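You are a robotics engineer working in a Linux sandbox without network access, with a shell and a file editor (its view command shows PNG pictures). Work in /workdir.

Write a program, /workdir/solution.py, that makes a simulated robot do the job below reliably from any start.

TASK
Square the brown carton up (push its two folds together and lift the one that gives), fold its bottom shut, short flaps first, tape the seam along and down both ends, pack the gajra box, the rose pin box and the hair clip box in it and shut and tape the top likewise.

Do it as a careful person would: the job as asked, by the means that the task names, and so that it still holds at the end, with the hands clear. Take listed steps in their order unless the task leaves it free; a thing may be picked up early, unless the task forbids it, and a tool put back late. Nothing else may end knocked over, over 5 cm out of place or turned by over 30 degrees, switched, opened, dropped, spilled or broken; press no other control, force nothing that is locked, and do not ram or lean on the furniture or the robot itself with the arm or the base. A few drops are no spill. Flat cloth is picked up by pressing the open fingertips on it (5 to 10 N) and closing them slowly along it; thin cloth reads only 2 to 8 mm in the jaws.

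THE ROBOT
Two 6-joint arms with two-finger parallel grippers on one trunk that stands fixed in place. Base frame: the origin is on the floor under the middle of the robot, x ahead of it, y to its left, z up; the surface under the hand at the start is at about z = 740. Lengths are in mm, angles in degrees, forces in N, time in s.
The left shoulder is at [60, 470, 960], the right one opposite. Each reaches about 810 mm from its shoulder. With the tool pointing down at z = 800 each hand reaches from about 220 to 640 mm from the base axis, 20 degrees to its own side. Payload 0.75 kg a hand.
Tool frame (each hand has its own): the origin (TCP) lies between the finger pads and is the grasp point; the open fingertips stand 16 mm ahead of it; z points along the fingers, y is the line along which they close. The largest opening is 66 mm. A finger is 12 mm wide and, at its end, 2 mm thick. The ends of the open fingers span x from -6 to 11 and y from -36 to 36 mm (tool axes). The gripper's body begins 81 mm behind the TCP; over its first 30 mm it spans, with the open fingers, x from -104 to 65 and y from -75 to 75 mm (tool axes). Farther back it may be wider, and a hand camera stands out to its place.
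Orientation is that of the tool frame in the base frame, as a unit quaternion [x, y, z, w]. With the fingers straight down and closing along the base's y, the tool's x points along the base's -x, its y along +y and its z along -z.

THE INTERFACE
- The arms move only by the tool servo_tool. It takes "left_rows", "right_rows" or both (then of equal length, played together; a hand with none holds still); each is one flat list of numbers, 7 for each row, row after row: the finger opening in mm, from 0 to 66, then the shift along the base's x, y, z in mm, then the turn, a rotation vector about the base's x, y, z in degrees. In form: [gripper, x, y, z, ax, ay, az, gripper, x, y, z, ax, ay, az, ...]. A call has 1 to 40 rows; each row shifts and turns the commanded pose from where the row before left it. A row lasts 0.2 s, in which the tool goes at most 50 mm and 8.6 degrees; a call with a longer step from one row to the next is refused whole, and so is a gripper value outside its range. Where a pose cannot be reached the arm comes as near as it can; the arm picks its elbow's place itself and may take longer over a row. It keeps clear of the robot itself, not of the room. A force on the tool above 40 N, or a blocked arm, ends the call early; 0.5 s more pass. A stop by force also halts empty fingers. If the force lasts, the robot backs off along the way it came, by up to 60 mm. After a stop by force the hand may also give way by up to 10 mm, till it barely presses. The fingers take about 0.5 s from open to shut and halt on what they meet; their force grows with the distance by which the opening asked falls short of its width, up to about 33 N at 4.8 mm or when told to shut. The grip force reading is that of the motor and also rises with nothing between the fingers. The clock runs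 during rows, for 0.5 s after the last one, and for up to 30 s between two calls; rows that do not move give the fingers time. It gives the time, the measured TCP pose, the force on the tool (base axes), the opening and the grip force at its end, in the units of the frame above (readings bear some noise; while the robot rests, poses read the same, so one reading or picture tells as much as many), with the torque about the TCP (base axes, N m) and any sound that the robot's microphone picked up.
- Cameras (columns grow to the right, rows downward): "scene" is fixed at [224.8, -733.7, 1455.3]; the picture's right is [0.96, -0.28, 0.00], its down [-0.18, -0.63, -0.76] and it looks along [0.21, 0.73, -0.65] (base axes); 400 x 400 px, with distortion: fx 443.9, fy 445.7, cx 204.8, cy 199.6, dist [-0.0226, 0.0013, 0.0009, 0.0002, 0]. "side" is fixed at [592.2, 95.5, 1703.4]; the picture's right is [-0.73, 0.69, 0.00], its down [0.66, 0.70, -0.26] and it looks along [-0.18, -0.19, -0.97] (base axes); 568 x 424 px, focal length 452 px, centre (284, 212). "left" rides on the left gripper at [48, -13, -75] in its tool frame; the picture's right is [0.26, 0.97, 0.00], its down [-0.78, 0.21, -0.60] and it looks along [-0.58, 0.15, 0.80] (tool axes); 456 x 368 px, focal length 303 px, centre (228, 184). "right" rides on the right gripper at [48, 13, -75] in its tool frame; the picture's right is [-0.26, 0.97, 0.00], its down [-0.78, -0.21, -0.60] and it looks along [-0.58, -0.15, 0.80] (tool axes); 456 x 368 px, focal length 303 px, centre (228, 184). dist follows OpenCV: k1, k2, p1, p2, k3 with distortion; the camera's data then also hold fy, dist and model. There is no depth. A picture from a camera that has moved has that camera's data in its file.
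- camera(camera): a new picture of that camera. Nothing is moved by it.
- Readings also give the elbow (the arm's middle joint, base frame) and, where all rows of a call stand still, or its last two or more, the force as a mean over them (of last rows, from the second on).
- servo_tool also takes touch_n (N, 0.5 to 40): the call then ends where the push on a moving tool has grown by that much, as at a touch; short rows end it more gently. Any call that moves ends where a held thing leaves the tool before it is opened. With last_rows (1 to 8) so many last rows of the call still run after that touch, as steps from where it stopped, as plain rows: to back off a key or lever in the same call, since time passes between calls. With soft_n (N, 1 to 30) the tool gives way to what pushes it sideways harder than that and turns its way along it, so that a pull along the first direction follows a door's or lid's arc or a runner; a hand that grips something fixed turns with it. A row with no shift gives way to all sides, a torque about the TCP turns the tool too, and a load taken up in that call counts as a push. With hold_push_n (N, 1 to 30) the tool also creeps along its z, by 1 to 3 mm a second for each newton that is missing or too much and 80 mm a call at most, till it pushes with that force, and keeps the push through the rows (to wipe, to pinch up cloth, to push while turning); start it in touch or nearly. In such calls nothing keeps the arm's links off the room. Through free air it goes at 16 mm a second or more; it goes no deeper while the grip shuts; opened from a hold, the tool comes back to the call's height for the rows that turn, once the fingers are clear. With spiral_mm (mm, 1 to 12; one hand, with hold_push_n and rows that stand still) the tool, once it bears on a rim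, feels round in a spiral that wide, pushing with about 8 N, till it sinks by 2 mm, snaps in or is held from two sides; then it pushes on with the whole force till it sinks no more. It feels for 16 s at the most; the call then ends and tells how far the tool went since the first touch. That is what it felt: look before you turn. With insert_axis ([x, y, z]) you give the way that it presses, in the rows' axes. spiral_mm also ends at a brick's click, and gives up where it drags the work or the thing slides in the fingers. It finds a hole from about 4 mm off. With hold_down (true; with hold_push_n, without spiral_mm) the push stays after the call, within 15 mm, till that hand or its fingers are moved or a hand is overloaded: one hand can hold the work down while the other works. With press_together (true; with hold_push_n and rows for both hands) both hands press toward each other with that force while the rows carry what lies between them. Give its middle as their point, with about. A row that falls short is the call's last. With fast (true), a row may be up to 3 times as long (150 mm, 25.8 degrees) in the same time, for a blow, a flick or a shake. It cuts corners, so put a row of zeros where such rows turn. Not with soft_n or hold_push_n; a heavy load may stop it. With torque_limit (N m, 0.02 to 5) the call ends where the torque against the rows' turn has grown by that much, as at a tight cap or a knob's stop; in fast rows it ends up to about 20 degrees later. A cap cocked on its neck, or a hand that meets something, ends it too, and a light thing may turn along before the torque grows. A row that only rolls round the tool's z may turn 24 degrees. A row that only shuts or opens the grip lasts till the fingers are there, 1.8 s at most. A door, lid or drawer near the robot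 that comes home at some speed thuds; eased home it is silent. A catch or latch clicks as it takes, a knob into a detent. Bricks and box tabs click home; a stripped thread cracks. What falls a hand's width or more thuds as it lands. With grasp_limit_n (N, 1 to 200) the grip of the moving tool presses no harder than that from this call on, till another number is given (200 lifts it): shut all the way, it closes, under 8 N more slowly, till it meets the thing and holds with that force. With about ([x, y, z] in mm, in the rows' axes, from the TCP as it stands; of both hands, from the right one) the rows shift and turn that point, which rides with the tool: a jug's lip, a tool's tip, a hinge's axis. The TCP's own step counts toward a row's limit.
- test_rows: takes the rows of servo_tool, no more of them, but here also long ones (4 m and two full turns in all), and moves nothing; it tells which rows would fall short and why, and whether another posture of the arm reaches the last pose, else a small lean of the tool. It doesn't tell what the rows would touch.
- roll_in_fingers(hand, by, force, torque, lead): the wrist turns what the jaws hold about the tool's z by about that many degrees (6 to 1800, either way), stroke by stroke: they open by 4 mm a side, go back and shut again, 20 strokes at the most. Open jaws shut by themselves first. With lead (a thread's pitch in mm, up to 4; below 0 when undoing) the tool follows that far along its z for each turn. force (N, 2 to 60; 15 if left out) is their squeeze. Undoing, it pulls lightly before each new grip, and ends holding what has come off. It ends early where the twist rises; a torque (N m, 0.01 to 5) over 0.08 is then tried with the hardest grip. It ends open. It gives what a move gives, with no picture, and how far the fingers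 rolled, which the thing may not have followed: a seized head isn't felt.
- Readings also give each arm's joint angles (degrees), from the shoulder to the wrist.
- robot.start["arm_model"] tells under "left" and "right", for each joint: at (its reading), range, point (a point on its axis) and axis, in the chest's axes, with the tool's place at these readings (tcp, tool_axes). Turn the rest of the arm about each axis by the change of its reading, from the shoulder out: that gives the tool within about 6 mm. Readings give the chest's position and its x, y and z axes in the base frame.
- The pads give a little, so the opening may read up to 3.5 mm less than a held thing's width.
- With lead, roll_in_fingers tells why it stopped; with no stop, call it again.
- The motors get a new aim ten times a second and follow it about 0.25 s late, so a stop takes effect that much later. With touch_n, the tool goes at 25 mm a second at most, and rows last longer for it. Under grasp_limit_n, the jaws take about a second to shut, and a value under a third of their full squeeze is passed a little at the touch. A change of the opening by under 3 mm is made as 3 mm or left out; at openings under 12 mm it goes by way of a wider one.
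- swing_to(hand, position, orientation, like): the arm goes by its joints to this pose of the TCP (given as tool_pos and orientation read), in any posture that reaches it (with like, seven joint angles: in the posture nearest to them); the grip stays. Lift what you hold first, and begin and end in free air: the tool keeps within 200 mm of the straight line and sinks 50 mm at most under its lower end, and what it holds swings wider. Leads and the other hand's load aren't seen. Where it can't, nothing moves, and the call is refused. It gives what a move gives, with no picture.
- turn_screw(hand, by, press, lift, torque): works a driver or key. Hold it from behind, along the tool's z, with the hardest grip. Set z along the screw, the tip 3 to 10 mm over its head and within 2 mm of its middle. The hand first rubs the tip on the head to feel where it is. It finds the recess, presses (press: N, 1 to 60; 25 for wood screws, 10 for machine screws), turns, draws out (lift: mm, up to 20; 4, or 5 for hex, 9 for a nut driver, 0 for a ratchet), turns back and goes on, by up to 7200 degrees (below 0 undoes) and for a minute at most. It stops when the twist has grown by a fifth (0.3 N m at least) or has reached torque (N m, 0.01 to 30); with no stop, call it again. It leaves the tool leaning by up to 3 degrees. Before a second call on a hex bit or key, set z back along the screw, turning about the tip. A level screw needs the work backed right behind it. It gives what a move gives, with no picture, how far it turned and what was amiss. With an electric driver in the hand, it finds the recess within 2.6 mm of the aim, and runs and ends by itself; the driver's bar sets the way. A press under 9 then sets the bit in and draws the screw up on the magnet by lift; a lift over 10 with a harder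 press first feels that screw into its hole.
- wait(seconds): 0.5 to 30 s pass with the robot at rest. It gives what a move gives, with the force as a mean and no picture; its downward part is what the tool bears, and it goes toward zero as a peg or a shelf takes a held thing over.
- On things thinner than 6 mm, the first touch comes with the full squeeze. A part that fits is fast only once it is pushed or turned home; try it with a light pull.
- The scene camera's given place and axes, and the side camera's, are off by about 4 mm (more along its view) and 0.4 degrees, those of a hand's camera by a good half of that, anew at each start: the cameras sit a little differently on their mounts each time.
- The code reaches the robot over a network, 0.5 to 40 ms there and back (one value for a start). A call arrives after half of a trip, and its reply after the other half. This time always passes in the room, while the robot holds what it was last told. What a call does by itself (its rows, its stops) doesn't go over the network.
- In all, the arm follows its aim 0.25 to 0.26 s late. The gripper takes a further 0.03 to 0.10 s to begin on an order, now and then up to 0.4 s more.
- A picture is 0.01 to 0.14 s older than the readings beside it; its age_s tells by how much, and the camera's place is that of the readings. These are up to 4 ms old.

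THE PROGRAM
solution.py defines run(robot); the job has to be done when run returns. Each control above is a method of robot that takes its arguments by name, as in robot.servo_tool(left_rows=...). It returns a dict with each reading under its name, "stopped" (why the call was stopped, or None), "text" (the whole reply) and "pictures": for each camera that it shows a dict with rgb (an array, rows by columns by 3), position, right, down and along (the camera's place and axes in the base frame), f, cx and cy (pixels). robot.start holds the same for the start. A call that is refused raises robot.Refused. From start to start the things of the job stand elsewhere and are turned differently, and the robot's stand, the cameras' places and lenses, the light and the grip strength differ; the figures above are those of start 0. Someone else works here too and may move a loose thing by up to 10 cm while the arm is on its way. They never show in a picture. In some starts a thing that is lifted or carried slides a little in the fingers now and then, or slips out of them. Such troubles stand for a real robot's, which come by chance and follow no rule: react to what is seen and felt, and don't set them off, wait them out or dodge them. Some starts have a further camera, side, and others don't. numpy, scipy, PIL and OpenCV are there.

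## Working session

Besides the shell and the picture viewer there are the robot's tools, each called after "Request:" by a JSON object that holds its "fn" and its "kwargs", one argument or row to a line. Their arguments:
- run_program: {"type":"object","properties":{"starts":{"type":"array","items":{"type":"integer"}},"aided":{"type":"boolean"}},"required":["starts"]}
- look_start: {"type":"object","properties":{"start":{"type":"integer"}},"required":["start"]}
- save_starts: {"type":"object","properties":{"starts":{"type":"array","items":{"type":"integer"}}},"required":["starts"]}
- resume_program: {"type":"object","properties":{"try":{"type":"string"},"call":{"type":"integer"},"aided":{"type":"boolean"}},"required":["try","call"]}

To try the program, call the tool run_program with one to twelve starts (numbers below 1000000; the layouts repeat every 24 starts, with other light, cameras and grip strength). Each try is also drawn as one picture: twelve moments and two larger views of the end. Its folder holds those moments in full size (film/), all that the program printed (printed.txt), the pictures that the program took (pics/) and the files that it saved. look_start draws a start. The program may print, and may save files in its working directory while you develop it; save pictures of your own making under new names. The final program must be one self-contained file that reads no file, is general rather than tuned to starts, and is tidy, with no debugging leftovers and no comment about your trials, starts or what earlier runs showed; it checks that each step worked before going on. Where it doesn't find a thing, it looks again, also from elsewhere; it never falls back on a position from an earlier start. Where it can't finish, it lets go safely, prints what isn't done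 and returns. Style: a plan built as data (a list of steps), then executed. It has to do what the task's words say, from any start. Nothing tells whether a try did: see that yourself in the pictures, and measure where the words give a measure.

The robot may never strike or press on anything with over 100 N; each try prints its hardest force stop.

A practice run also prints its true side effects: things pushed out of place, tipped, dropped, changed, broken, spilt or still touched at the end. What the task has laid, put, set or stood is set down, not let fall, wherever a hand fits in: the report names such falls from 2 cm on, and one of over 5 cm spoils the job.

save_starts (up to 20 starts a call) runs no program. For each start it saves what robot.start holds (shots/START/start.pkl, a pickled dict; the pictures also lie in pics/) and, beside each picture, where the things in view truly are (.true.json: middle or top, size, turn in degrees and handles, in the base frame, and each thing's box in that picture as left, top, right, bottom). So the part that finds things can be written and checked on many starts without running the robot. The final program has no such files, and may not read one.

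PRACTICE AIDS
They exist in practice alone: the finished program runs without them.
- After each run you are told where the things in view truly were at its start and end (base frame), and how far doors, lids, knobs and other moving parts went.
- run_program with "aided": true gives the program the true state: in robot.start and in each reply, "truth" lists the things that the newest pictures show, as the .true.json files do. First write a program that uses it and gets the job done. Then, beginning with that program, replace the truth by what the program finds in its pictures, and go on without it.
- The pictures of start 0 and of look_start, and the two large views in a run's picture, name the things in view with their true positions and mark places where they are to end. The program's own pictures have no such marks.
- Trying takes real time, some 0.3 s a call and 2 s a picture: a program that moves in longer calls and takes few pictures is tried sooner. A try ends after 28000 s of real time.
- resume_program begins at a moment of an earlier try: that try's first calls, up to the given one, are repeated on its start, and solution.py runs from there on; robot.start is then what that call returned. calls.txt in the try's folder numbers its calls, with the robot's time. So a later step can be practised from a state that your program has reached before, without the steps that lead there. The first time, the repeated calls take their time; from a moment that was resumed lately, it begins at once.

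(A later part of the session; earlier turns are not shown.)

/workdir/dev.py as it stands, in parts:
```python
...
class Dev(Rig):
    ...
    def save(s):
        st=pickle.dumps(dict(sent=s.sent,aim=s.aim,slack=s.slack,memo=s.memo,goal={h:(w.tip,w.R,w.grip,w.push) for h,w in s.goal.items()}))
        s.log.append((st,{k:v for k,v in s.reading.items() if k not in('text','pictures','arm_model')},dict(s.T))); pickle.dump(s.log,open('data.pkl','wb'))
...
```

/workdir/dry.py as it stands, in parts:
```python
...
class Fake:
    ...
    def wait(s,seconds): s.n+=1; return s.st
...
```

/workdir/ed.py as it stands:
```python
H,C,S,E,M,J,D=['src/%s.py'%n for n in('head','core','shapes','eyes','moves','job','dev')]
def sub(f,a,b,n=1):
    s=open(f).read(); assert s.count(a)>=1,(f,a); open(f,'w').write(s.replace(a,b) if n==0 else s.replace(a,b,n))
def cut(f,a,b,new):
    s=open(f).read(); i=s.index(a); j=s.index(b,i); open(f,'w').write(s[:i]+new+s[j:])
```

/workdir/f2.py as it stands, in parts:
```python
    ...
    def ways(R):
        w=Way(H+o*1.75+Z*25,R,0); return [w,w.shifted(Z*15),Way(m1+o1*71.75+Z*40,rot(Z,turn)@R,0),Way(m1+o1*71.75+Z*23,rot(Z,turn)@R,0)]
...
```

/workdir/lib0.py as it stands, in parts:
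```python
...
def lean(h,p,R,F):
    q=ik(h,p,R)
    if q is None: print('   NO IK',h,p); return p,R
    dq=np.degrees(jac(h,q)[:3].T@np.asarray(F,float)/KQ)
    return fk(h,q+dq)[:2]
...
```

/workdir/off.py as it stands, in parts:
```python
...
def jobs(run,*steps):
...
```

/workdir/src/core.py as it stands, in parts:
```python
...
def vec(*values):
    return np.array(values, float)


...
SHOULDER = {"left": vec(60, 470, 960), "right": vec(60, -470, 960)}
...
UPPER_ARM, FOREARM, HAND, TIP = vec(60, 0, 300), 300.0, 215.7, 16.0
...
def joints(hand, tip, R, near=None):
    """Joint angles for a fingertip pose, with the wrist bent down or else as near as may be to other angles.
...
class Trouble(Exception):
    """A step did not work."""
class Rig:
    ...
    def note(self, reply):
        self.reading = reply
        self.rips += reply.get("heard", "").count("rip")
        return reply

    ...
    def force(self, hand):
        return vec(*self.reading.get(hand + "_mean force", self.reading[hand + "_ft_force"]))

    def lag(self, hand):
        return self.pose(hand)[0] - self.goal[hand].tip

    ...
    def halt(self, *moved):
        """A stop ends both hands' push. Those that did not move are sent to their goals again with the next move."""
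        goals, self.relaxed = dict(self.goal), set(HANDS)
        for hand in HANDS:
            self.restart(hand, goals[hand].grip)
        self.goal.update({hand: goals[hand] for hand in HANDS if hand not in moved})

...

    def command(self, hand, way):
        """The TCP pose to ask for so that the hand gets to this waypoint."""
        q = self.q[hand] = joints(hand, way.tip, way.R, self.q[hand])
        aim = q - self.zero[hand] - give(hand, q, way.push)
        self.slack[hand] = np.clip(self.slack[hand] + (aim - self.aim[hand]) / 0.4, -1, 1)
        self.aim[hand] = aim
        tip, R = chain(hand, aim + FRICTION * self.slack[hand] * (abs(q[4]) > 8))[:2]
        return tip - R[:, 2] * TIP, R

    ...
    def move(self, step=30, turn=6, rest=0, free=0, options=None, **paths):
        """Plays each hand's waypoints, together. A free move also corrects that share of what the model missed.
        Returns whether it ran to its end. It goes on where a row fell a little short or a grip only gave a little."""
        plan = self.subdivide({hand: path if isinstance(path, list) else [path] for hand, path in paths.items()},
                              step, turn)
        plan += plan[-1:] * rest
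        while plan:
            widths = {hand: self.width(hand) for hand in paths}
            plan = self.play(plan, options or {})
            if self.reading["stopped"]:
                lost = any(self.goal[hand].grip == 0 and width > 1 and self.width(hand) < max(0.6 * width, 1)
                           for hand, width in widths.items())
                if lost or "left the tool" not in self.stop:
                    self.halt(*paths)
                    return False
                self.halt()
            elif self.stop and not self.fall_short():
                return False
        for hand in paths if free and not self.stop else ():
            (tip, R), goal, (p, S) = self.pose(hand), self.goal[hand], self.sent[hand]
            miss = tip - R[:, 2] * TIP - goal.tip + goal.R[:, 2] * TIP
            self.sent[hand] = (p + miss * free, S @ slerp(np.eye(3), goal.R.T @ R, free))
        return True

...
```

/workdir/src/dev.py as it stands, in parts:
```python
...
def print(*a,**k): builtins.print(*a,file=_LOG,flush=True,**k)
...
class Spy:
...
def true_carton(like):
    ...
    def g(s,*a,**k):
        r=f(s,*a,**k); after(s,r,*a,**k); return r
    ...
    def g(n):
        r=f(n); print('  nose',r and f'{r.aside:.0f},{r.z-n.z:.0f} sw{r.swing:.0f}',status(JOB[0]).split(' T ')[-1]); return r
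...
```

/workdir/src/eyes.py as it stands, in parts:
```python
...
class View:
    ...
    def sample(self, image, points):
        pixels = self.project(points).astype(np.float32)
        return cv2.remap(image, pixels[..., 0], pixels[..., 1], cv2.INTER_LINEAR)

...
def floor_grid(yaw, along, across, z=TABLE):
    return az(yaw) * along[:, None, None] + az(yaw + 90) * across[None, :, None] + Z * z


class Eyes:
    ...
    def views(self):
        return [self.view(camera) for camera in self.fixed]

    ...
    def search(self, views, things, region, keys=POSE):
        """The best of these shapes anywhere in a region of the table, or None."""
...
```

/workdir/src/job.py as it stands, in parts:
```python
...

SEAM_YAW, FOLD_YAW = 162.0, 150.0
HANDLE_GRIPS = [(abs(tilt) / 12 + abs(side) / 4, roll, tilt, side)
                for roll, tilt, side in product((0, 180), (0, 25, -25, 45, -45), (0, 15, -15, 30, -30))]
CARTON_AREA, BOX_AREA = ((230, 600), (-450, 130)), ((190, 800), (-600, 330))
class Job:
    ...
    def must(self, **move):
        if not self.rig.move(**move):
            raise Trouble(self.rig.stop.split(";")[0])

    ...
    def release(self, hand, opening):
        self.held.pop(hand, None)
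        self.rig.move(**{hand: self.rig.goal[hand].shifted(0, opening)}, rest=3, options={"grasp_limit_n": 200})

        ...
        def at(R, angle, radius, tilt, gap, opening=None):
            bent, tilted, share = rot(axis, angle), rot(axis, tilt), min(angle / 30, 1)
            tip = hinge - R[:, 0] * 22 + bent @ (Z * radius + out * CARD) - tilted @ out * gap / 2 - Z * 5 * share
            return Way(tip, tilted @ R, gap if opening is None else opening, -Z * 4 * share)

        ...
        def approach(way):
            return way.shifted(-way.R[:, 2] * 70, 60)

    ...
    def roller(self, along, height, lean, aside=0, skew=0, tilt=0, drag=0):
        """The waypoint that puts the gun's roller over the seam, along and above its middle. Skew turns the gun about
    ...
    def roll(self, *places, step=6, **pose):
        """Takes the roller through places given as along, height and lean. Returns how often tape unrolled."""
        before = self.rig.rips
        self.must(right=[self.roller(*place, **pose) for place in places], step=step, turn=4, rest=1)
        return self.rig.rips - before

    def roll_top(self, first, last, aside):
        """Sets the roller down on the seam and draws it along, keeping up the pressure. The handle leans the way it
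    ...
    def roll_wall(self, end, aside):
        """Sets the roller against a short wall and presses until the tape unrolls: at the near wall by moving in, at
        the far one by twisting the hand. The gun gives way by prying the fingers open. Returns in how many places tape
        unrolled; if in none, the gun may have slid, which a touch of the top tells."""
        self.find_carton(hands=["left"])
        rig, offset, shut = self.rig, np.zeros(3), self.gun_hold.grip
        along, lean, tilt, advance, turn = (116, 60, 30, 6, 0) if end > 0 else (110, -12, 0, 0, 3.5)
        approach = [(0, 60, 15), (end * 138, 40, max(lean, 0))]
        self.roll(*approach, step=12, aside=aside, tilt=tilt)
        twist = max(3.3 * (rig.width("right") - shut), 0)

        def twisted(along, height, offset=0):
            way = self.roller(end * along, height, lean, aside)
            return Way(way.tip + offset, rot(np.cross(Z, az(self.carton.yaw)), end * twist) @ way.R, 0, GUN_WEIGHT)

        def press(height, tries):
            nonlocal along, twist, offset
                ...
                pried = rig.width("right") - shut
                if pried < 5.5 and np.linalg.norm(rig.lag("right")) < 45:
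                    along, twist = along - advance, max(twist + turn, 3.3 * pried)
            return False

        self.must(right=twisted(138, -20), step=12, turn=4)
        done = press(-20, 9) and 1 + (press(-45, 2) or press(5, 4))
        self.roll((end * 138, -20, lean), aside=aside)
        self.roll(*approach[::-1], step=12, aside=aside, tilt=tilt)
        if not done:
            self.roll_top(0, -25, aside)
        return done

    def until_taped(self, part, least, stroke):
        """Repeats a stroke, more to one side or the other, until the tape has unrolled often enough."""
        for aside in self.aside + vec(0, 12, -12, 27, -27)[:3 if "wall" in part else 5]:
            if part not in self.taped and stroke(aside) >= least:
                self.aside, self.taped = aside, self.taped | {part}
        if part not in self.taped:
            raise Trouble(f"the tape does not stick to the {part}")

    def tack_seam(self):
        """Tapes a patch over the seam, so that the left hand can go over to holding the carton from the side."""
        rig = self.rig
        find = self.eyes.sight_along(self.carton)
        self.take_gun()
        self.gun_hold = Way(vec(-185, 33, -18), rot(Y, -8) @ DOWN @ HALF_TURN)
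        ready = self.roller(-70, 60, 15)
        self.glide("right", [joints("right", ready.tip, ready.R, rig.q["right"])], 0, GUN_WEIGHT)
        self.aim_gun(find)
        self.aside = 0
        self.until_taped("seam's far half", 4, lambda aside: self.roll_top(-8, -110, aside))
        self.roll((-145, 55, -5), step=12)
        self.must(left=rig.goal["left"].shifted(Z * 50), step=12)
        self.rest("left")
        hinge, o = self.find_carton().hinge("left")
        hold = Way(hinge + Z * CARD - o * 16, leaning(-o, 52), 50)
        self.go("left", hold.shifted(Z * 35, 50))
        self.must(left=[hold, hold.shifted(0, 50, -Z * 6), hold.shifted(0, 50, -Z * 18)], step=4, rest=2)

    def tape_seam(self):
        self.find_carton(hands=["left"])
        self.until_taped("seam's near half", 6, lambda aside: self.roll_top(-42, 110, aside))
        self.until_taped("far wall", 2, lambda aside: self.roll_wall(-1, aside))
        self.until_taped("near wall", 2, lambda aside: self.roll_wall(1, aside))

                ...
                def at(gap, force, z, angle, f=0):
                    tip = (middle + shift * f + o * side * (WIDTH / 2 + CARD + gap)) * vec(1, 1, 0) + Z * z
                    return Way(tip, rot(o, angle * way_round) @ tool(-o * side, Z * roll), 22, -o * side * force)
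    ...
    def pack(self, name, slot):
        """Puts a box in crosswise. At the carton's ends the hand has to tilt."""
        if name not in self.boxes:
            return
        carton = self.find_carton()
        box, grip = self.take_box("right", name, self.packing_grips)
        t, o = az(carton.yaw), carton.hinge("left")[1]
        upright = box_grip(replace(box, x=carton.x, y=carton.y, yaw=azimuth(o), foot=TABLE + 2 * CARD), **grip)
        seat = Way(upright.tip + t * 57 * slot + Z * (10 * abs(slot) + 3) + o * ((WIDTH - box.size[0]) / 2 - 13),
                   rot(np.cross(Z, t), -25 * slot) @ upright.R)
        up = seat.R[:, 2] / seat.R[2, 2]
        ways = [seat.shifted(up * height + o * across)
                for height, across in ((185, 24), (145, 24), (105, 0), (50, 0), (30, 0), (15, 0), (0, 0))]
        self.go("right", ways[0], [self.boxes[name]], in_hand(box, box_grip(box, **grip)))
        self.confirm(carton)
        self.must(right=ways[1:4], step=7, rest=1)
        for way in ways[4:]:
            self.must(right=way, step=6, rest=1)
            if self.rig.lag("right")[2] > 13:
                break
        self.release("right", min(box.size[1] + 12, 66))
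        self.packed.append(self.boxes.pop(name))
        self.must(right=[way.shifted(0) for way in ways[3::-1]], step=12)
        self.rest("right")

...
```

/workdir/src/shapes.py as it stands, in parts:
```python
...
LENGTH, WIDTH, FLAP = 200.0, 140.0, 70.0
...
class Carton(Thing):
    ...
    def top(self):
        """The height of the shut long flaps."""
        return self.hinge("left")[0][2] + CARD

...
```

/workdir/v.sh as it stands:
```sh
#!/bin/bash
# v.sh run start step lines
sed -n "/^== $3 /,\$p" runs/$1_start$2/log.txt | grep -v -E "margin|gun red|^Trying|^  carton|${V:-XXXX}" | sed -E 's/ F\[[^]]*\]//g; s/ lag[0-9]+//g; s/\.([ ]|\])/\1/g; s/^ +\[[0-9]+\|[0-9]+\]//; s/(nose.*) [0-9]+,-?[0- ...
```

```bash
cd /workdir; grep "^21 " runs/122_start50/trace.txt | cut -c1-150 ; ./v.sh 122 50 20 8; grep "^21 pack" runs/122_start4[02]/trace.txt | cut -c20-150; python3 - <<'E'
exec(open('off.py').read())
for tag,job,feed in jobs('122_start50',21):
    i=feed.i
    while feed.SH[i][0]<=feed.end+3:
        n,cam,r,T=feed.SH[i]; print(n,cam,feed.fs[i],T['hair clip box']['centre'],T['hair clip box']['yaw'],T['hair clip box']['tilt']); i+=1
E
```

```text
21 glide<go [937|361] R[300 32 806] e[-1 -1 2] F[0 1 2] g64 T 371,-227,163 sh92 f0,0,-0,-63  
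21 take_box<pack [939|363] R[304 34 760] e[-2 2 1] F[0 0 1] g64 T 371,-227,163 sh92 f0,0,-0,-63  
21 take_box<pack [942|364] R[303 31 759] e[-3 -1 0] F[-1 -2 1] g49 T 371,-227,163 sh92 f0,0,-0,-63  
21 take_box<pack [944|365] R[304 32 810] e[-2 0 -4] F[0 0 -1] g49 lag35 T 371,-227,163 sh92 f0,0,-0,-63  
21 glide<go [952|367] R[414 -187 962] e[0 0 -2] F[0 0 1] g49 T 371,-227,163 sh92 f0,0,-0,-63  
21 pack<run [958|370] R[347 -192 830] e[1 -1 1] F[1 -1 2] g49 T 372,-224,164 sh92 f0,0,-0,-63  
21 pack<run [959|371] R[337 -188 809] e[0 -1 0] F[0 0 2] g49 T 372,-222,162 sh92 f0,0,-0,-63  
21 pack<run [961|372] R[333 -185 799] e[2 0 5] F[0 -1 10] g49 T 372,-222,162 sh92 f0,0,-0,-63  
21 pack<run [962|373] R[328 -181 788] e[4 2 9] F[2 -1 12] g49 T 372,-222,162 sh92 f0,0,-0,-63  
21 release<pack [964|374] R[323 -183 780] e[-1 0 1] F[0 0 2] g62 T 372,-222,162 sh92 f0,0,-0,-63  
21 pack<run [968|375] R[413 -186 965] e[-1 1 1] F[-4 -2 -1] g62 T 372,-222,162 sh92 f0,0,-0,-63  
21 glide<go [973|376] T 374,-220,162 sh92 f0,0,-0,-63  
== 20 hand_over hair  [895|341] T 373,-226,163 sh92 f0,0,-0,-63
== 21 pack hair  1 [923|357] T 373,-226,163 sh92 f0,0,-0,-63
== 22 hand_over rose  [973|376] T 374,-220,162 sh92 f0,0,-0,-63
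== 23 pack rose  0 [1000|392] T 374,-220,162 sh92 f0,0,-0,-63
  close right rose  314,14,140 err -2,-7,-0
== 24 fold_short_flap near [1041|409] T 372,-218,163 sh92 f-0,0,-0,-63
   STOPPED stopped in row 24 (right hand): the force on the tool passed its limit at 41 N (the readings are from after th
!! TROUBLE ['fold_short_flap:1577', 'must:1038']
ace.txt:21 pack<run [1061|447] R[346 -182 828] e[-1 -1 -1] F[1 -1 1] g49 T 372,-219,164 sh91 f0,0,-0,-65  
ace.txt:21 pack<run [1063|448] R[338 -179 808] e[0 0 -1] F[1 0 1] g49 T 372,-219,164 sh91 f0,0,-0,-65  
ace.txt:21 pack<run [1064|449] R[331 -176 794] e[0 0 0] F[1 0 1] g49 T 372,-219,164 sh91 f0,0,-0,-65  
ace.txt:21 pack<run [1066|450] R[324 -176 779] e[0 -1 0] F[0 -1 0] g49 T 372,-219,164 sh91 f0,0,-0,-65  
ace.txt:21 pack<run [1072|452] R[414 -179 965] e[0 -1 1] F[-4 -2 -1] g62 T 372,-219,164 sh91 f0,0,-0,-65  
ace.txt:21 pack<run [1066|441] R[347 -210 831] e[0 -1 2] F[1 0 1] g49 T 372,-240,163 sh91 f-0,1,0,-65  
ace.txt:21 pack<run [1068|442] R[339 -206 812] e[1 0 3] F[1 0 1] g49 T 372,-240,163 sh91 f-0,1,0,-65  
ace.txt:21 pack<run [1069|443] R[332 -202 796] e[1 1 2] F[0 1 2] g49 T 372,-240,163 sh91 f-0,1,0,-65  
ace.txt:21 pack<run [1070|444] R[324 -201 781] e[0 0 2] F[0 0 3] g49 T 372,-240,163 sh91 f-0,1,0,-65  
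ace.txt:21 pack<run [1076|446] R[414 -206 965] e[0 0 1] F[-4 -2 -2] g62 T 372,-240,163 sh91 f-0,1,0,-65  
358 side /workdir/runs/122_start50/pics/393_side.png [311.0, 41.0, 757.0] 39.0 0
359 scene /workdir/runs/122_start50/pics/394_scene.png [311.0, 41.0, 757.0] 39.0 0
362 right /workdir/runs/122_start50/pics/397_right.png [311.0, 41.0, 757.0] 39.0 0
368 side /workdir/runs/122_start50/pics/403_side.png [413.0, -187.0, 958.0] -108.0 25
369 scene /workdir/runs/122_start50/pics/404_scene.png [413.0, -187.0, 958.0] -108.0 25
377 side /workdir/runs/122_start50/pics/412_side.png [321.0, -175.0, 792.0] -126.0 57
378 scene /workdir/runs/122_start50/pics/413_scene.png [321.0, -175.0, 792.0] -126.0 57
379 side /workdir/runs/122_start50/pics/414_side.png [321.0, -175.0, 792.0] -126.0 57
```

```bash
cd /workdir; for s in 19 21 23; do for d in runs/122_*; do grep "^$s pack" $d/trace.txt | sed -E 's/.* e\[ ?-?[0-9]+ +-?[0-9]+ +(-?[0-9]+)\] F\[ ?-?[0-9]+ +-?[0-9]+ +(-?[0-9]+)\].*/\1\/\2/' | head -4 | tr '\n' ' '; echo -n '| '; done; echo; done; grep "^23 " runs/122_start47/trace.txt | cut -c1-150 | head -12;  grep "^22 " runs/122_start36/trace.txt | cut -c1-190 | head -9; grep "^4 " runs/122_start48/trace.txt | cut -c1-190 | head -5
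```

```text
-2/2 -4/0 -1/1 0/1 | -2/1 -4/1 -2/1 -1/2 | -2/2 -2/0 -1/1 0/1 | 0/1 0/2 0/0 1/0 | -1/0 -3/1 0/0 -1/1 | 0/1 -1/1 -1/1 0/1 | -2/0 -2/2 -2/0 0/0 | -2/0 -3/0 -1/0 0/1 | 1/1 0/0 1/0 2/0 | -2/1 -3/1 -2/0 -1/1 | -1/1 -2/0 1/0 1/0 | -1/1 -3/0 -1/0 0/0 | 
3/1 3/0 3/1 3/1 | 0/1 0/1 -1/1 0/1 | 1/0 1/0 1/1 1/1 | -1/1 -1/1 0/1 0/0 | 2/1 3/1 2/2 2/3 | -1/-1 -1/0 0/1 0/1 | 1/0 0/1 0/1 2/0 | -1/1 -1/1 -1/2 -1/1 | -2/1 -1/1 -1/1 0/0 | 0/2 -1/1 0/2 0/1 | -1/0 0/1 0/2 0/2 | 1/2 0/2 5/10 9/12 | 
-1/1 -1/1 -1/1 0/1 | 1/1 0/0 1/1 0/1 | 3/1 2/1 -1/0 0/0 | 0/1 1/0 0/0 0/0 | 2/0 1/1 0/1 2/0 | 1/1 1/0 0/2 2/4 | -1/1 0/1 0/0 -1/0 | 0/0 -1/0 -1/1 -1/1 | 1/0 1/1 1/0 1/0 | 1/0 1/0 2/1 1/1 | -2/0 -2/1 -2/1 -3/1 | 0/1 1/2 0/0 0/1 | 
23 glide<go [980|401] R[323 13 805] e[-4 1 5] F[0 0 1] g66 T 368,-236,162 sh90 f0,0,-0,-64  
23 take_box<pack [982|403] R[334 17 770] e[2 5 15] F[-5 -7 17] g65 T 368,-236,162 sh90 f0,0,-0,-64  
23 take_box<pack [989|404] R[339 22 770] e[7 10 15] F[1 1 14] g33 T 368,-236,162 sh90 f0,0,-0,-64  
23 take_box<pack [992|405] R[332 11 806] e[1 -1 -4] F[-1 0 -1] g66 lag27 T 368,-236,162 sh90 f0,0,-0,-64  
23 glide<go [999|406] T 370,-235,162 sh90 f0,0,-0,-64  
23 glide<go [1005|409] R[375 5 813] e[-5 1 -2] F[-1 -2 1] g66 T 368,-236,162 sh90 f0,0,-0,-64  
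23 take_box<pack [1008|411] R[385 0 770] e[0 -2 0] F[-3 -4 1] g66 T 368,-236,162 sh90 f0,0,-0,-64  
23 take_box<pack [1011|412] R[386 2 768] e[1 -1 -2] F[-1 -1 1] g44 T 368,-236,162 sh90 f0,0,-0,-64  
23 take_box<pack [1014|413] R[386 3 822] e[1 0 -3] F[-1 0 -1] g66 lag26 T 368,-236,162 sh90 f0,0,-0,-64  
23 glide<go [1020|414] T 370,-235,162 sh90 f0,0,-0,-64  
23 glide<go [1027|417] R[380 3 803] e[0 -1 3] F[0 1 0] g66 T 368,-236,162 sh90 f0,0,-0,-64  
23 take_box<pack [1029|419] R[381 4 756] e[-1 1 1] F[0 2 0] g66 T 368,-236,162 sh90 f0,0,-0,-64  
22 glide<go [1070|452] L[462 233 797] e[3 -1 2] F[-2 1 1] g66 T 372,-232,163 sh91 f0,0,-0,-66  
22 take_box<hand_over [1072|454] L[458 235 751] e[-1 -1 1] F[2 -1 1] g66 T 372,-232,163 sh91 f0,0,-0,-66  
22 take_box<hand_over [1076|455] L[457 236 749] e[-2 -1 -1] F[0 0 1] g44 T 372,-232,163 sh91 f0,0,-0,-66  
22 take_box<hand_over [1077|456] L[460 235 803] e[1 -2 -2] F[0 0 -2] g38 T 372,-232,163 sh91 f0,0,-0,-66  stopped in row 6 (left hand): the held thing left the tool; 
22 glide<go [1081|457] L[315 18 801] e[-1 -1 1] F[-2 3 1] g0 T 372,-232,163 sh91 f0,0,-0,-66  
22 put_box<hand_over [1083|458] L[314 20 748] e[-2 1 -1] F[0 -1 1] g0 T 372,-232,163 sh91 f0,0,-0,-66  
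22 release<put_box [1085|459] L[314 20 748] e[-2 1 -1] F[0 0 1] g66 T 372,-232,163 sh91 f0,0,-0,-66  
22 put_box<hand_over [1086|460] L[315 20 800] e[-1 1 -5] F[-1 0 -2] g66 lag28 T 372,-232,163 sh91 f0,0,-0,-66  
22 glide<go [1090|461] T 374,-232,163 sh91 f0,0,-0,-66  
4 glide<go [182|72] L[390 -92 791] e[-3 -2 3] F[-2 4 0] g0 T 390,-229,-125 sh2  
4 glide<go [186|73] L[390 -92 791] e[-3 -2 3] F[-2 4 1] g0 R[333 -318 787] e[-3 1 -1] F[0 0 1] g0 T 390,-229,-125 sh2  
4 slide_flat<run [190|74] L[379 -87 759] e[0 0 0] F[-3 4 1] g0 R[357 -312 753] e[0 0 0] F[1 -1 1] g0 T 396,-216,-117 sh2  stopped in row 18 (right hand): the force on the tool passed
4 release<withdraw [191|76] L[379 -87 759] e[0 0 0] F[-2 3 1] g0 R[357 -313 753] e[0 0 0] F[0 0 1] g25 T 396,-210,-119 sh2  
4 withdraw<let_go [193|77] L[379 -87 759] e[0 0 0] F[-2 3 1] g0 R[356 -312 860] e[-1 0 -3] F[0 1 -2] g25 T 395,-210,-119 sh2  
```

```bash
cd /workdir; ./v.sh 122 47 23 6; cat > tw.sh <<'E'
#!/bin/bash
# tw.sh run start step from n
grep "^$3 " runs/$1_start$2/trace.txt | sed -E 's/^[0-9]+ //; s/<[a-z_]*//; s/ \[[0-9]+\|[0-9]+\]//; s/ L\[[^]]*\] e\[[^]]*\] F\[[^]]*\] g[0-9]+//; s/ lag[0-9]+//g; s/ R\[[^]]*\]//; s/ T [^r]*roller/ /; s/ rel\[[^]]*\]//; s/\.([ ]|\])/\1/g; s/ +/ /g' | tail -n +$4 | head -$5 | cut -c1-140
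E
chmod +x tw.sh; ./tw.sh 122 45 30 8 50
```

```text
== 23 pack rose  0 [973|398] T 370,-235,162 sh90 f0,0,-0,-64
  close right rose  322,19,-40 err -6,4,0
  close right rose  394,-5,142 err 8,1,1
   STOPPED stopped in row 6 (right hand): the held thing left the tool
!! TROUBLE ['pack:2017', 'take_box:1298', 'must:1038']
 R[381 5 810] e[0 0 0] g15 T 368,-236,162 sh90 f0,0,-0,-64
roll e[-9 2 20] F[2 2 2] g22 [28 -11 5] lean26 sw-2 tw3 in[-192 31 -24] rip 
roll e[-9 2 20] F[3 2 3] g22 [54 -9 5] lean26 sw-2 tw4 in[-191 30 -25] rip 
roll e[-9 2 20] F[3 2 2] g22 [78 -10 5] lean26 sw-2 tw1 in[-192 31 -24] rip 
roll e[-16 1 12] F[-1 0 -3] g22 [115 -16 -4] lean24 sw-3 tw2 in[-192 31 -24] rip 
roll e[0 -3 -4] F[0 0 -6] g22 [105 -19 36] lean23 sw-4 tw4 in[-192 31 -24] 
roll e[-1 -3 2] F[-3 -1 -4] g22 [-138 -22 33] lean-1 sw-3 tw1 in[-192 33 -27] snap 
roll_wall e[-1 -3 3] F[-4 -1 -3] g22 [-139 -21 -28] lean-12 sw-3 tw-0 in[-192 33 -27] 
press e[3 -5 -4] F[5 1 -5] g22 [-116 -24 -34] lean-12 sw-4 tw0 in[-191 32 -27] 
press e[ 6 -11 -5] F[6 0 -6] g22 [-115 -24 -31] lean-12 sw-3 tw0 in[-191 33 -28] 
press e[ 9 -15 -5] F[5 0 -7] g23 [-117 -21 -33] lean-12 sw-3 tw1 in[-192 32 -27] 
press e[12 -17 -5] F[7 -2 -6] g24 [-113 -18 -31] lean-12 sw-3 tw1 in[-192 32 -27] 
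press e[15 -18 -4] F[7 -1 -6] g25 [-115 -14 -31] lean-11 sw-2 tw2 in[-193 32 -27] 
press e[16 -19 -1] F[8 -1 -4] g26 [-116 -14 -32] lean-11 sw-2 tw2 in[-194 32 -28] 
press e[18 -22 0] F[10 -1 -4] g27 [-115 -16 -34] lean-11 sw-2 tw2 in[-195 33 -27] 
press e[19 -23 1] F[9 -1 -4] g27 [-115 -15 -34] lean-11 sw-2 tw2 in[-194 33 -28] 
press e[20 -24 0] F[10 -1 -4] g27 [-116 -17 -36] lean-11 sw-2 tw2 in[-195 33 -27] 
roll e[0 -3 3] F[-3 -2 -2] g22 [-140 -2 -38] lean-11 sw3 tw1 in[-198 33 -28] 
roll e[-2 -1 -6] F[4 2 -5] g22 [-10 -3 36] lean16 sw2 tw0 in[-200 32 -26] 
roll e[-1 -2 -1] F[0 0 -3] g22 [-9 -1 25] lean13 sw2 tw2 in[-199 31 -26] 
roll e[1 -2 21] F[0 1 9] g22 [-11 4 6] lean13 sw4 tw1 in[-199 32 -26] rip 
roll e[6 -6 19] F[-3 0 6] g22 [-31 -5 5] lean-0 sw2 tw3 in[-199 31 -27] rip 
roll e[-1 0 -6] F[-1 0 -6] g22 [-23 -12 21] lean0 sw-1 tw1 in[-199 32 -27] 
roll e[-1 -2 1] F[-4 -1 -4] g22 [-136 -26 36] lean-1 sw-1 tw1 in[-199 32 -28] snap 
roll_wall e[-2 -2 2] F[-3 -1 -5] g22 [-136 -23 -23] lean-13 sw0 tw0 in[-198 32 -28] 
press e[2 -7 -4] F[6 0 -6] g22 [-115 -25 -30] lean-12 sw0 tw1 in[-198 32 -28] 
press e[ 7 -13 -7] F[3 -1 -8] g22 [-116 -23 -30] lean-13 sw0 tw2 in[-200 32 -28] 
press e[10 -13 -4] F[7 0 -6] g23 [-115 -17 -26] lean-12 sw1 tw2 in[-200 32 -27] 
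press e[12 -15 -3] F[8 1 -5] g24 [-115 -17 -27] lean-12 sw1 tw2 in[-200 33 -28] 
press e[13 -17 -3] F[8 0 -6] g25 [-113 -16 -29] lean-12 sw1 tw3 in[-201 32 -28] 
press e[15 -19 -2] F[8 -1 -6] g26 [-113 -16 -30] lean-12 sw1 tw3 in[-201 32 -28] 
press e[17 -22 -2] F[10 -1 -6] g27 [-116 -15 -31] lean-11 sw2 tw3 in[-202 32 -28] 
press e[19 -23 -2] F[9 -2 -6] g27 [-115 -15 -30] lean-11 sw2 tw3 in[-202 32 -28] 
press e[19 -23 -1] F[9 -1 -5] g28 [-115 -15 -31] lean-11 sw2 tw3 in[-203 32 -28] 
roll e[0 -2 2] F[-4 -1 -3] g22 [-144 -9 -35] lean-10 sw4 tw1 in[-206 32 -29] 
roll e[-2 0 -5] F[3 2 -5] g22 [-7 -9 41] lean15 sw3 tw-0 in[-208 32 -27] 
roll e[0 -2 0] F[0 1 -3] g22 [-8 -11 30] lean12 sw3 tw0 in[-208 32 -27] 
roll e[-1 -1 17] F[0 0 7] g22 [-9 -4 7] lean13 sw5 tw1 in[-207 32 -27] rip 
roll e[6 -6 20] F[-2 -1 5] g22 [-30 -13 6] lean-0 sw3 tw1 in[-208 32 -28] rip 
roll e[-1 -1 -5] F[0 1 -6] g22 [-21 -21 26] lean-1 sw0 tw-0 in[-207 32 -27] 
roll e[0 -3 2] F[-4 -2 -3] g22 [-140 5 36] lean-0 sw1 tw0 in[-207 33 -28] snap 
roll_wall e[0 -2 2] F[-4 0 -3] g22 [-138 5 -24] lean-12 sw1 tw0 in[-207 32 -29] 
press e[3 -4 -4] F[5 2 -7] g22 [-115 6 -30] lean-12 sw1 tw1 in[-207 32 -28] 
press e[6 -8 -4] F[5 1 -6] g22 [-114 6 -27] lean-12 sw1 tw2 in[-207 32 -28] 
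press e[10 -13 -4] F[7 1 -6] g22 [-115 6 -27] lean-12 sw2 tw2 in[-208 32 -29] 
press e[12 -16 -3] F[8 0 -5] g24 [-115 8 -26] lean-12 sw2 tw2 in[-208 32 -29] 
press e[14 -18 -2] F[9 1 -6] g25 [-115 13 -27] lean-12 sw3 tw3 in[-208 32 -29] rip 
press e[11 -16 6] F[5 -1 -2] g25 [-114 14 -46] lean-11 sw3 tw3 in[-209 32 -28] 
press e[12 -16 5] F[4 -2 -2] g26 [-115 14 -55] lean-11 sw3 tw3 in[-210 32 -28] rip, snap, rip 
roll e[-2 -1 5] F[-4 -2 -4] g22 [-142 18 -30] lean-10 sw5 tw1 in[-212 32 -30] 
roll e[-1 1 -3] F[3 3 -5] g22 [-6 19 45] lean15 sw4 tw-1 in[-213 32 -28] snap 
```

```bash
cd /workdir; cat > t44.py <<'E'
import re,glob,sys,numpy as np
A=[]
for d in sorted(glob.glob(f'runs/{sys.argv[1]}_*')):
    L=open(d+'/trace.txt').read().split('\n')
    for st in (('12','13'),('29','30')):
        seg=[];last=None
        for l in L:
            w=l.split()
            if not w or w[0] not in st: continue
            m=re.search(r'roller\[([^]]*)\] lean(\S+) sw(\S+)',l)
            if not m: continue
            r=[float(x) for x in m[1].split()]
            k='top' if w[1]=='roll<roll_top' and r[2]<12 else ('far' if r[0]<0 else 'near') if w[1].startswith('press') else None
            if k and k!=last: seg.append((k,[]))
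            last=k
            if k: seg[-1][1].append((r[1],l.count('rip'),r[2]))
        print(d[14:],' '.join(f"{k}({v[0][0]:.0f},{v[-1][0]:.0f}|{sum(x[1] for x in v)})" for k,v in seg[:9]))
E
python3 t44.py 122
```

```text
30 top(1,-8|4) top(4,-20|7) far(-11,-9|2) near(-13,-12|2)
30 top(-5,-10|5) top(-1,-12|7) far(-22,-13|2) near(-1,6|2)
35 top(-8,-8|0) top(-5,-5|1) far(-14,-13|2) near(-4,4|2)
35 top(0,-20|5) top(-5,-9|7) far(-18,-13|0) top(21,14|0) far(-5,-1|2) near(9,-8|3)
36 top(3,4|3) top(2,-5|1) top(-4,-4|1) far(-6,-2|2) near(2,-1|2)
36 top(-5,-16|6) top(-10,-13|7) far(-18,-7|2) near(5,9|3)
40 top(4,-21|5) top(-10,-20|7) far(-19,-15|0) top(-9,-9|1) far(-24,-17|0) far(9,14|2) near(15,14|2)
40 top(1,-29|5) top(-16,-11|7) far(-19,-9|3) near(-2,-8|3)
42 top(3,-6|4) top(-6,-15|7) far(-12,-7|0) top(10,10|1) far(-2,-2|2) near(-5,-5|2)
42 top(-2,-18|5) top(-9,-10|7) far(-19,-2|2) near(9,2|3)
44 top(4,-10|6) top(-2,-14|7) far(-10,-4|2) near(-2,-7|2)
44 top(-2,-14|6) top(-4,-11|7) far(-15,-9|2) near(-2,-7|2)
45 top(1,-19|5) top(-5,-16|7) far(-19,-4|2) near(-3,-2|2)
45 top(-2,-25|5) top(-10,-16|7) far(-24,-17|0) top(4,-5|2) far(-25,-15|0) top(-4,-13|2) far(6,14|3) near(15,12|2)
46 top(2,-6|5) top(6,6|1) far(6,10|2) near(8,14|2)
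46 top(-1,-6|5) top(2,-7|7) far(-14,-9|3) near(5,2|3)
47 top(4,4|1) top(6,6|0) top(-10,-10|0) top(-1,-11|7) far(-11,-10|2) near(0,-1|2)
47 top(-6,-24|6) top(-10,-9|7) far(-23,-15|2) near(18,17|3)
48 top(3,-14|5) top(-15,-15|1) far(-13,-12|0) top(-2,-3|2) far(-24,-16|0) top(-16,-19|0) far(4,10|2) near(7,-8|2)
48 top(2,-14|4) top(-3,-12|7) far(-20,1|2) near(5,2|3)
49 top(4,-18|5) top(-6,-28|3) top(-34,-42|0) top(-11,-22|7) far(-16,-11|0) top(5,4|2) far(-11,-5|2) near(5,0|2)
49 top(1,-23|5) top(-7,-10|7) far(-26,-7|2) near(-2,-3|2)
50 top(1,-14|5) top(-8,-15|8) far(-10,-10|2) near(-7,-9|2)
50 top(-2,-17|5) top(-7,-8|6) far(-18,3|2) near(14,12|2)
```

```bash
cd /workdir; for s in 40 49; do grep -E "^(29|30) " runs/122_start$s/trace.txt | sed -n '/aim_gun/,$p' | sed -E 's/^[0-9]+ //; s/<[a-z_]*//; s/ \[[0-9]+\|[0-9]+\]//; s/ L\[[^]]*\] e\[[^]]*\] F\[[^]]*\] g[0-9]+//; s/ lag[0-9]+//g; s/ R\[[^]]*\]//; s/ T [^r]*roller/ /;  s/\.([ ]|\])/\1/g; s/ F\[[^]]*\] g22//; s/ +/ /g' | grep -v -E "^(glide|tack)" | head -21 | cut -c1-120; echo; done
```

```text
aim_gun e[1 2 1] [-70 -24 45] lean16 sw-5 tw2 rel[-1 -3 -0] in[-190 30 -28] 
aim_gun e[1 0 1] [-71 -3 32] lean16 sw2 tw0 rel[-0 -3 -0] in[-190 31 -28] 
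roll e[1 0 -6] [-10 -1 38] lean13 sw2 tw-0 rel[0 -3 -0] in[-189 30 -27] 
roll e[0 0 3] [-10 1 5] lean13 sw3 tw-0 rel[-0 -3 -1] in[-190 31 -27] 
roll e[1 0 11] [-10 5 6] lean13 sw4 tw1 rel[-0 -3 -0] in[-190 30 -27] rip 
roll e[0 1 20] [-12 5 5] lean14 sw4 tw1 rel[-1 -2 -1] in[-191 30 -27] 
roll e[8 -6 19] [-37 -9 6] lean-0 sw1 tw2 rel[0 1 1] in[-190 31 -28] rip, rip 
roll e[8 -7 19] [-62 -15 5] lean-0 sw-0 tw3 rel[-1 2 1] in[-190 30 -29] rip 
roll e[10 -7 20] [-89 -17 5] lean-0 sw-1 tw1 rel[0 2 1] in[-191 31 -30] rip 
roll e[10 -11 0] [-119 -29 -15] lean1 sw-3 tw3 rel[-1 3 0] in[-191 31 -30] 
roll e[2 -1 -7] [-107 -26 39] lean0 sw-4 tw1 rel[-0 3 1] in[-191 31 -30] 
roll e[0 -2 1] [-142 -25 50] lean-5 sw-3 tw1 rel[-0 2 0] in[-190 31 -31] 
roll e[1 1 -6] [-47 -18 34] lean12 sw-4 tw3 rel[-2 2 0] in[-191 30 -28] 
roll e[0 0 7] [-47 -16 6] lean12 sw-2 tw2 rel[-1 3 0] in[-190 31 -28] 
roll e[0 0 16] [-48 -16 6] lean12 sw-3 tw3 rel[-2 4 0] in[-191 31 -28] snap, rip 
roll e[0 0 20] [-48 -16 6] lean12 sw-3 tw3 rel[-2 5 0] in[-191 31 -28] 
roll e[-5 3 16] [-28 -12 5] lean26 sw-3 tw4 rel[-3 4 -1] in[-191 31 -26] rip 
roll e[-6 4 20] [-27 -14 5] lean26 sw-3 tw3 rel[-1 5 -1] in[-191 31 -26] 
roll e[-7 4 20] [-3 -13 6] lean27 sw-3 tw3 rel[-1 5 -2] in[-191 31 -26] rip 
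roll e[-8 4 20] [24 -12 5] lean27 sw-3 tw3 rel[-1 5 -1] in[-191 32 -25] rip 
roll e[-7 4 20] [49 -12 5] lean27 sw-4 tw4 rel[-2 5 -1] in[-192 31 -24] rip 

aim_gun e[-2 2 0] [-60 -37 47] lean14 sw-10 tw5 rel[-2 2 1] in[-188 36 -24] 
aim_gun e[4 -2 -1] [-65 -4 30] lean14 sw0 tw2 rel[-1 2 1] in[-188 37 -24] 
roll e[-1 2 -5] [-1 -2 40] lean11 sw0 tw3 rel[-2 2 1] in[-188 36 -24] 
roll e[-3 1 2] [-1 1 6] lean11 sw1 tw3 rel[-2 2 1] in[-188 36 -24] rip 
roll e[-3 2 11] [-1 4 6] lean12 sw2 tw2 rel[-2 2 1] in[-188 36 -25] 
roll e[-2 1 19] [-2 5 6] lean12 sw2 tw4 rel[-2 4 1] in[-189 36 -24] 
roll e[8 -5 18] [-31 -8 5] lean-2 sw-0 tw3 rel[-0 6 2] in[-189 37 -24] rip 
roll e[9 -5 19] [-55 -8 6] lean-2 sw-0 tw4 rel[-1 6 3] in[-189 37 -25] rip 
roll e[8 -6 20] [-80 -10 6] lean-2 sw-0 tw4 rel[-1 6 3] in[-189 37 -25] rip 
roll e[11 -13 3] [-115 -23 -11] lean-1 sw-2 tw4 rel[-1 6 2] in[-189 37 -25] rip 
roll e[0 1 -5] [-100 -16 43] lean-1 sw-3 tw3 rel[-1 6 2] in[-189 37 -24] 
roll e[1 -1 2] [-139 -20 51] lean-6 sw-3 tw1 rel[0 7 1] in[-189 37 -25] 
roll e[-1 2 -5] [-37 -12 33] lean11 sw-3 tw2 rel[-0 6 1] in[-188 37 -24] 
roll e[-3 3 9] [-36 -7 5] lean11 sw-2 tw3 rel[-2 6 1] in[-189 36 -24] snap, rip 
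roll e[-1 2 18] [-36 -4 5] lean11 sw-1 tw3 rel[-2 6 1] in[-189 36 -25] 
roll e[-10 6 18] [-14 -4 5] lean25 sw-2 tw4 rel[-3 8 -0] in[-189 36 -23] rip, rip 
roll e[-8 6 20] [10 -2 5] lean25 sw-1 tw3 rel[-2 8 0] in[-188 36 -24] rip 
roll e[-8 5 20] [32 -3 5] lean25 sw-2 tw3 rel[-2 8 -0] in[-189 35 -23] rip 
roll e[-8 6 21] [59 -2 5] lean25 sw-1 tw3 rel[-1 7 -1] in[-189 36 -24] rip 
roll e[-8 5 20] [85 -1 5] lean25 sw-1 tw3 rel[-1 7 -0] in[-189 37 -23] rip 
roll e[-11 4 10] [119 -10 -6] lean23 sw-3 tw2 rel[-1 7 0] in[-190 37 -24] 
```

```bash
cd /workdir; grep "^13 " runs/122_start36/trace.txt | grep -B3 -A3 "can't" | sed -E 's/ L\[[^]]*\] e\[[^]]*\] F\[[^]]*\] g[0-9]+//; s/ T [^r]*roller/ /;s/ +/ /g' | cut -c1-160; cat > t45.py <<'E'
exec(open('off.py').read())
for tag,job,feed in jobs('122_start36',13):
    print(job.carton, job.rig.q['right'], job.rig.zero['right'])
    for skew,tilt in ((0,0),(6,0),(12,0),(0,8),(0,12),(0,30)):
        q=job.rig.q['right']; o=[]
        for pl in ((-42,45,12),(50,-10,23),(110,-10,23),(110,45,23),(55,52,19),(0,60,15),(-138,40,0)):
            w=job.roller(*pl,skew=skew,tilt=tilt); q=joints('right',w.tip,w.R,q); o.append(f"{q[3:]}r{np.linalg.norm(w.tip-w.R[:,2]*HAND-SHOULDER['right']):.0f}")
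        print(skew,tilt,' '.join(o).replace('. ',' ').replace('  ',' '))
    break
E
python3 t45.py
```

```text
13 roll<roll_top [562|228] lag38 R[234 1 1096] e[-6 1 20] F[1 2 3] g22 [84. 1. 15.] lean25 sw15 tw-3 rel[ 0. -20. -0.] in[-180. 35. -21.] rip 
13 roll<roll_top [564|229] lag38 R[207 10 1088] e[-10 1 12] F[1 -1 -4] g22 [117. -4. 4.] lean23 sw14 tw-2 rel[-0. -20. 1.] in[-180. 34. -21.] rip 
13 roll<roll_top [566|230] lag38 R[216 9 1127] e[0 1 0] F[0 1 -6] g22 lag33 [107. -4. 43.] lean24 sw13 tw-2 rel[ 0. -21. 0.] in[-180. 34. -20.] 
13 roll<roll_wall [569|235] lag38 R[288 4 1140] e[0 0 0] F[0 -4 -5] g22 [52. -7. 54.] lean19 sw6 tw-1 rel[ 0. -20. 0.] in[-179. 34. -20.] row 1 (row 1: the arm 
13 withdraw<let_go [572|239] lag38 R[285 9 1203] e[-3 5 -8] F[0 1 -6] g22 lag36 [57. -3. 116.] lean19 sw6 tw-1 rel[ 0. -20. -0.] in[-179. 35. -20.] snap 
13 glide<go [585|241] lag38 R[419 -458 909] e[-2 -2 6] F[0 0 -3] g22 T 364,-15,161 sh89 f90,90,90,90 
13 put_gun<withdraw [590|242] lag38 R[421 -457 746] e[-1 -1 3] F[0 0 0] g22 T 364,-15,161 sh89 f90,90,90,90 
Carton(x=np.float64(364.5), y=np.float64(-21.0), yaw=np.float64(161.5), stance='bottom up', shear=np.float64(89.75), near=90, right=90, far=90, left=90) [  26.   27.   62. -115.  -52.  112.] [ 1.  0. -0. -3.  2.  0.]
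0 0 [-112 -24  93.]r446 [-166  7 143.]r381 [-119  13  99.]r381 [-70 12 50.]r409 [ 13  6 -33.]r417 [ 55 17 -74.]r436 [ 68 45 -78.]r518
6 0 [-109 -32  88.]r454 [-48 -10 21.]r378 [ 20 -7 -43.]r375 [-34  4 11.]r403 [ 58 12 -81.]r416 [ 65 25 -86.]r440 [ 68 53 -79.]r533
12 0 [-107 -40  85.]r463 [-70 -18 40.]r378 [-44 -10 17.]r371 [-118  -8  93.]r400 [-110 -21  85.]r418 [-111 -33  87.]r447 [-112 -60 101.]r550
0 8 [-79 -26 60.]r407 [ 3 -21 -25.]r340 [ 31 -24 -49.]r340 [ 50 -16 -70.]r367 [-18 -8 -2.]r374 [-75 -17 56.]r395 [-93 -46 83.]r485
0 12 [-66 -30 47.]r388 [ 1 -29 -23.]r320 [ 24 -31 -42.]r320 [ 36 -21 -55.]r346 [-11 -15 -8.]r353 [-56 -21 38.]r374 [-85 -48 75.]r470
0 30 [-46 -45 27.]r341 [ -0 -48 -21.]r278 [ 17 -50 -34.]r278 [ 21 -38 -39.]r300 [ -7 -34 -11.]r304 [-34 -37 16.]r325 [-67 -59 56.]r432
```

```bash
cd /workdir; cat > e64.py <<'E'
from ed import *
cut(C,'''                lost = any(self.goal''','''            elif self.stop and not''','''                if "left the tool" not in self.stop or self.lost_grip(widths):
                    self.halt(*paths)
                    return False
                self.halt()
''')
sub(C,'''    def command(self, hand, way):''','''    def lost_grip(self, widths):
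        """Whether fingers that were shut on something of these widths now close further."""
        self.note(self.robot.wait(seconds=1.5))
        return any(self.goal[hand].grip == 0 and width > 1 and self.width(hand) < max(0.6 * width, width - 9, 1)
                   for hand, width in widths.items())

    def command(self, hand, way):''')
sub(J,'''        along, lean, tilt, advance, turn = (116, 60, 30, 6, 0) if end > 0 else (110, -12, 0, 0, 3.5)''',
'''        along, lean, advance, turn = (116, 60, 6, 0) if end > 0 else (110, -12, 0, 3.5)''')
sub(J,'''self.roll(*approach, step=12, aside=aside, tilt=tilt)''','''self.roll(*approach, step=12, aside=aside, tilt=30)''')
sub(J,'''self.roll(*approach[::-1], step=12, aside=aside, tilt=tilt)''','''self.roll(*approach[::-1], step=12, aside=aside, tilt=30)''')
sub(J,'vec(0, 12, -12, 27, -27)','vec(0, -12, 12, -27, 27)')
sub(J,'self.roll_top(-8, -110, aside))','self.roll_top(-8, -110, aside - CREEP / 3))')
sub(J,'self.roll_top(-42, 110, aside))','self.roll_top(-42, 110, aside - CREEP * 2 / 3))')
sub(J,'self.roll_wall(-1, aside))','self.roll_wall(-1, aside - CREEP))')
sub(J,'''SEAM_YAW, FOLD_YAW = 162.0, 150.0
''','''SEAM_YAW, FOLD_YAW = 162.0, 150.0
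CREEP = 12.0  # mm by which pressing on the seam swings the gun's roller to the right, as it pivots in the fingers
''')
sub(J,'''o * ((WIDTH - box.size[0]) / 2 - 13)''','''o * ((WIDTH - box.size[0]) / 4 - 9)''')
cut(J,'''        self.must(right=ways[1:4], step=7, rest=1)''','''        self.release("right", min(box.size[1] + 12''','''        for part in (ways[1:4], ways[4:5], ways[5:6]):
            self.must(right=part, step=7, rest=1)
            if self.rig.lag("right")[2] > 4 and self.rig.force("right")[2] > 7:
                raise Trouble(f"the {name} does not go down into the carton")
        self.must(right=ways[6], step=6, rest=1)
        if abs(self.rig.width("right") - box.size[1]) > 7:
            raise Trouble(f"the {name} has slipped out")
''')
E
python3 e64.py; ls runs/122_start44/film
```

```text
00_0s.png
01_177s.png
02_431s.png
03_634s.png
04_787s.png
05_883s.png
06_995s.png
07_1116s.png
08_1177s.png
09_1243s.png
10_1294s.png
11_1357s.png
```

View /workdir/runs/122_start44/film.png

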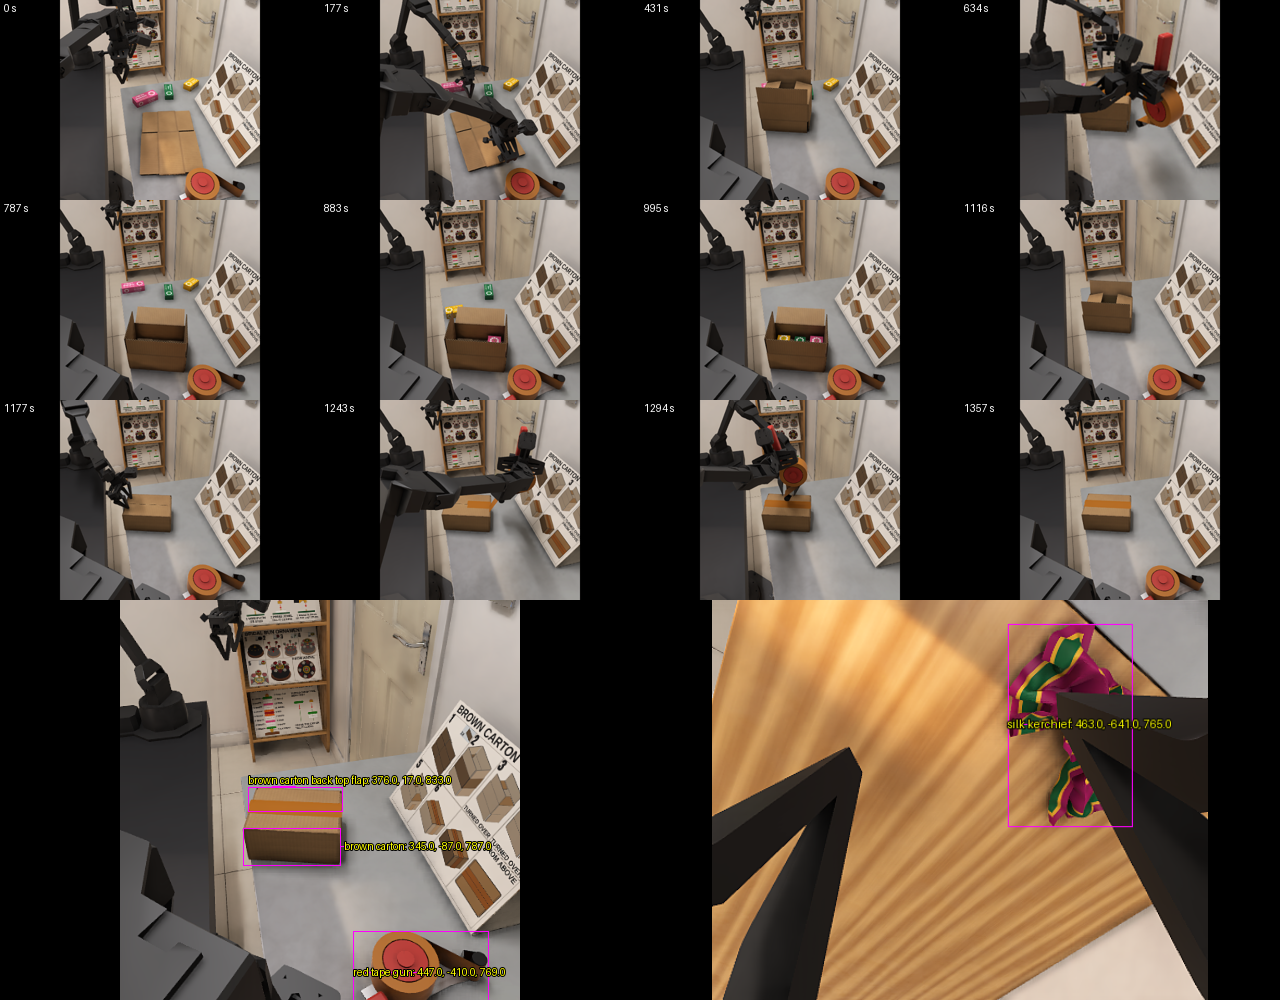

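```bash
cd /workdir; cat > t46.py <<'E'
exec(open('off.py').read())
rows={}
for tag,job,feed in jobs(sys.argv[1],14,31):
    i=max(k for k,x in enumerate(feed.SH) if x[0]<=feed.end and x[1]=='side'); feed.i=i; ims=[]
    for v in job.eyes.views():
        c=true_carton(job.carton); g=c.at(z=0)+floor_grid(c.yaw+90,np.arange(-60,60,1.5),np.arange(-120,120,1.5),c.top())
        ims.append(v.sample(v.lens['rgb'],g))
    im=np.hstack(ims); cv2.putText(im,tag[4:],(2,10),0,.4,(255,255,255)); rows[tag]=im
L=list(rows.values()); L+=[L[0]*0]*(-len(L)%4)
Image.fromarray(np.vstack([np.hstack(L[i:i+4]) for i in range(0,len(L),4)])).save('m.png')
E
python3 t46.py 122
```

```text
(no output)
```

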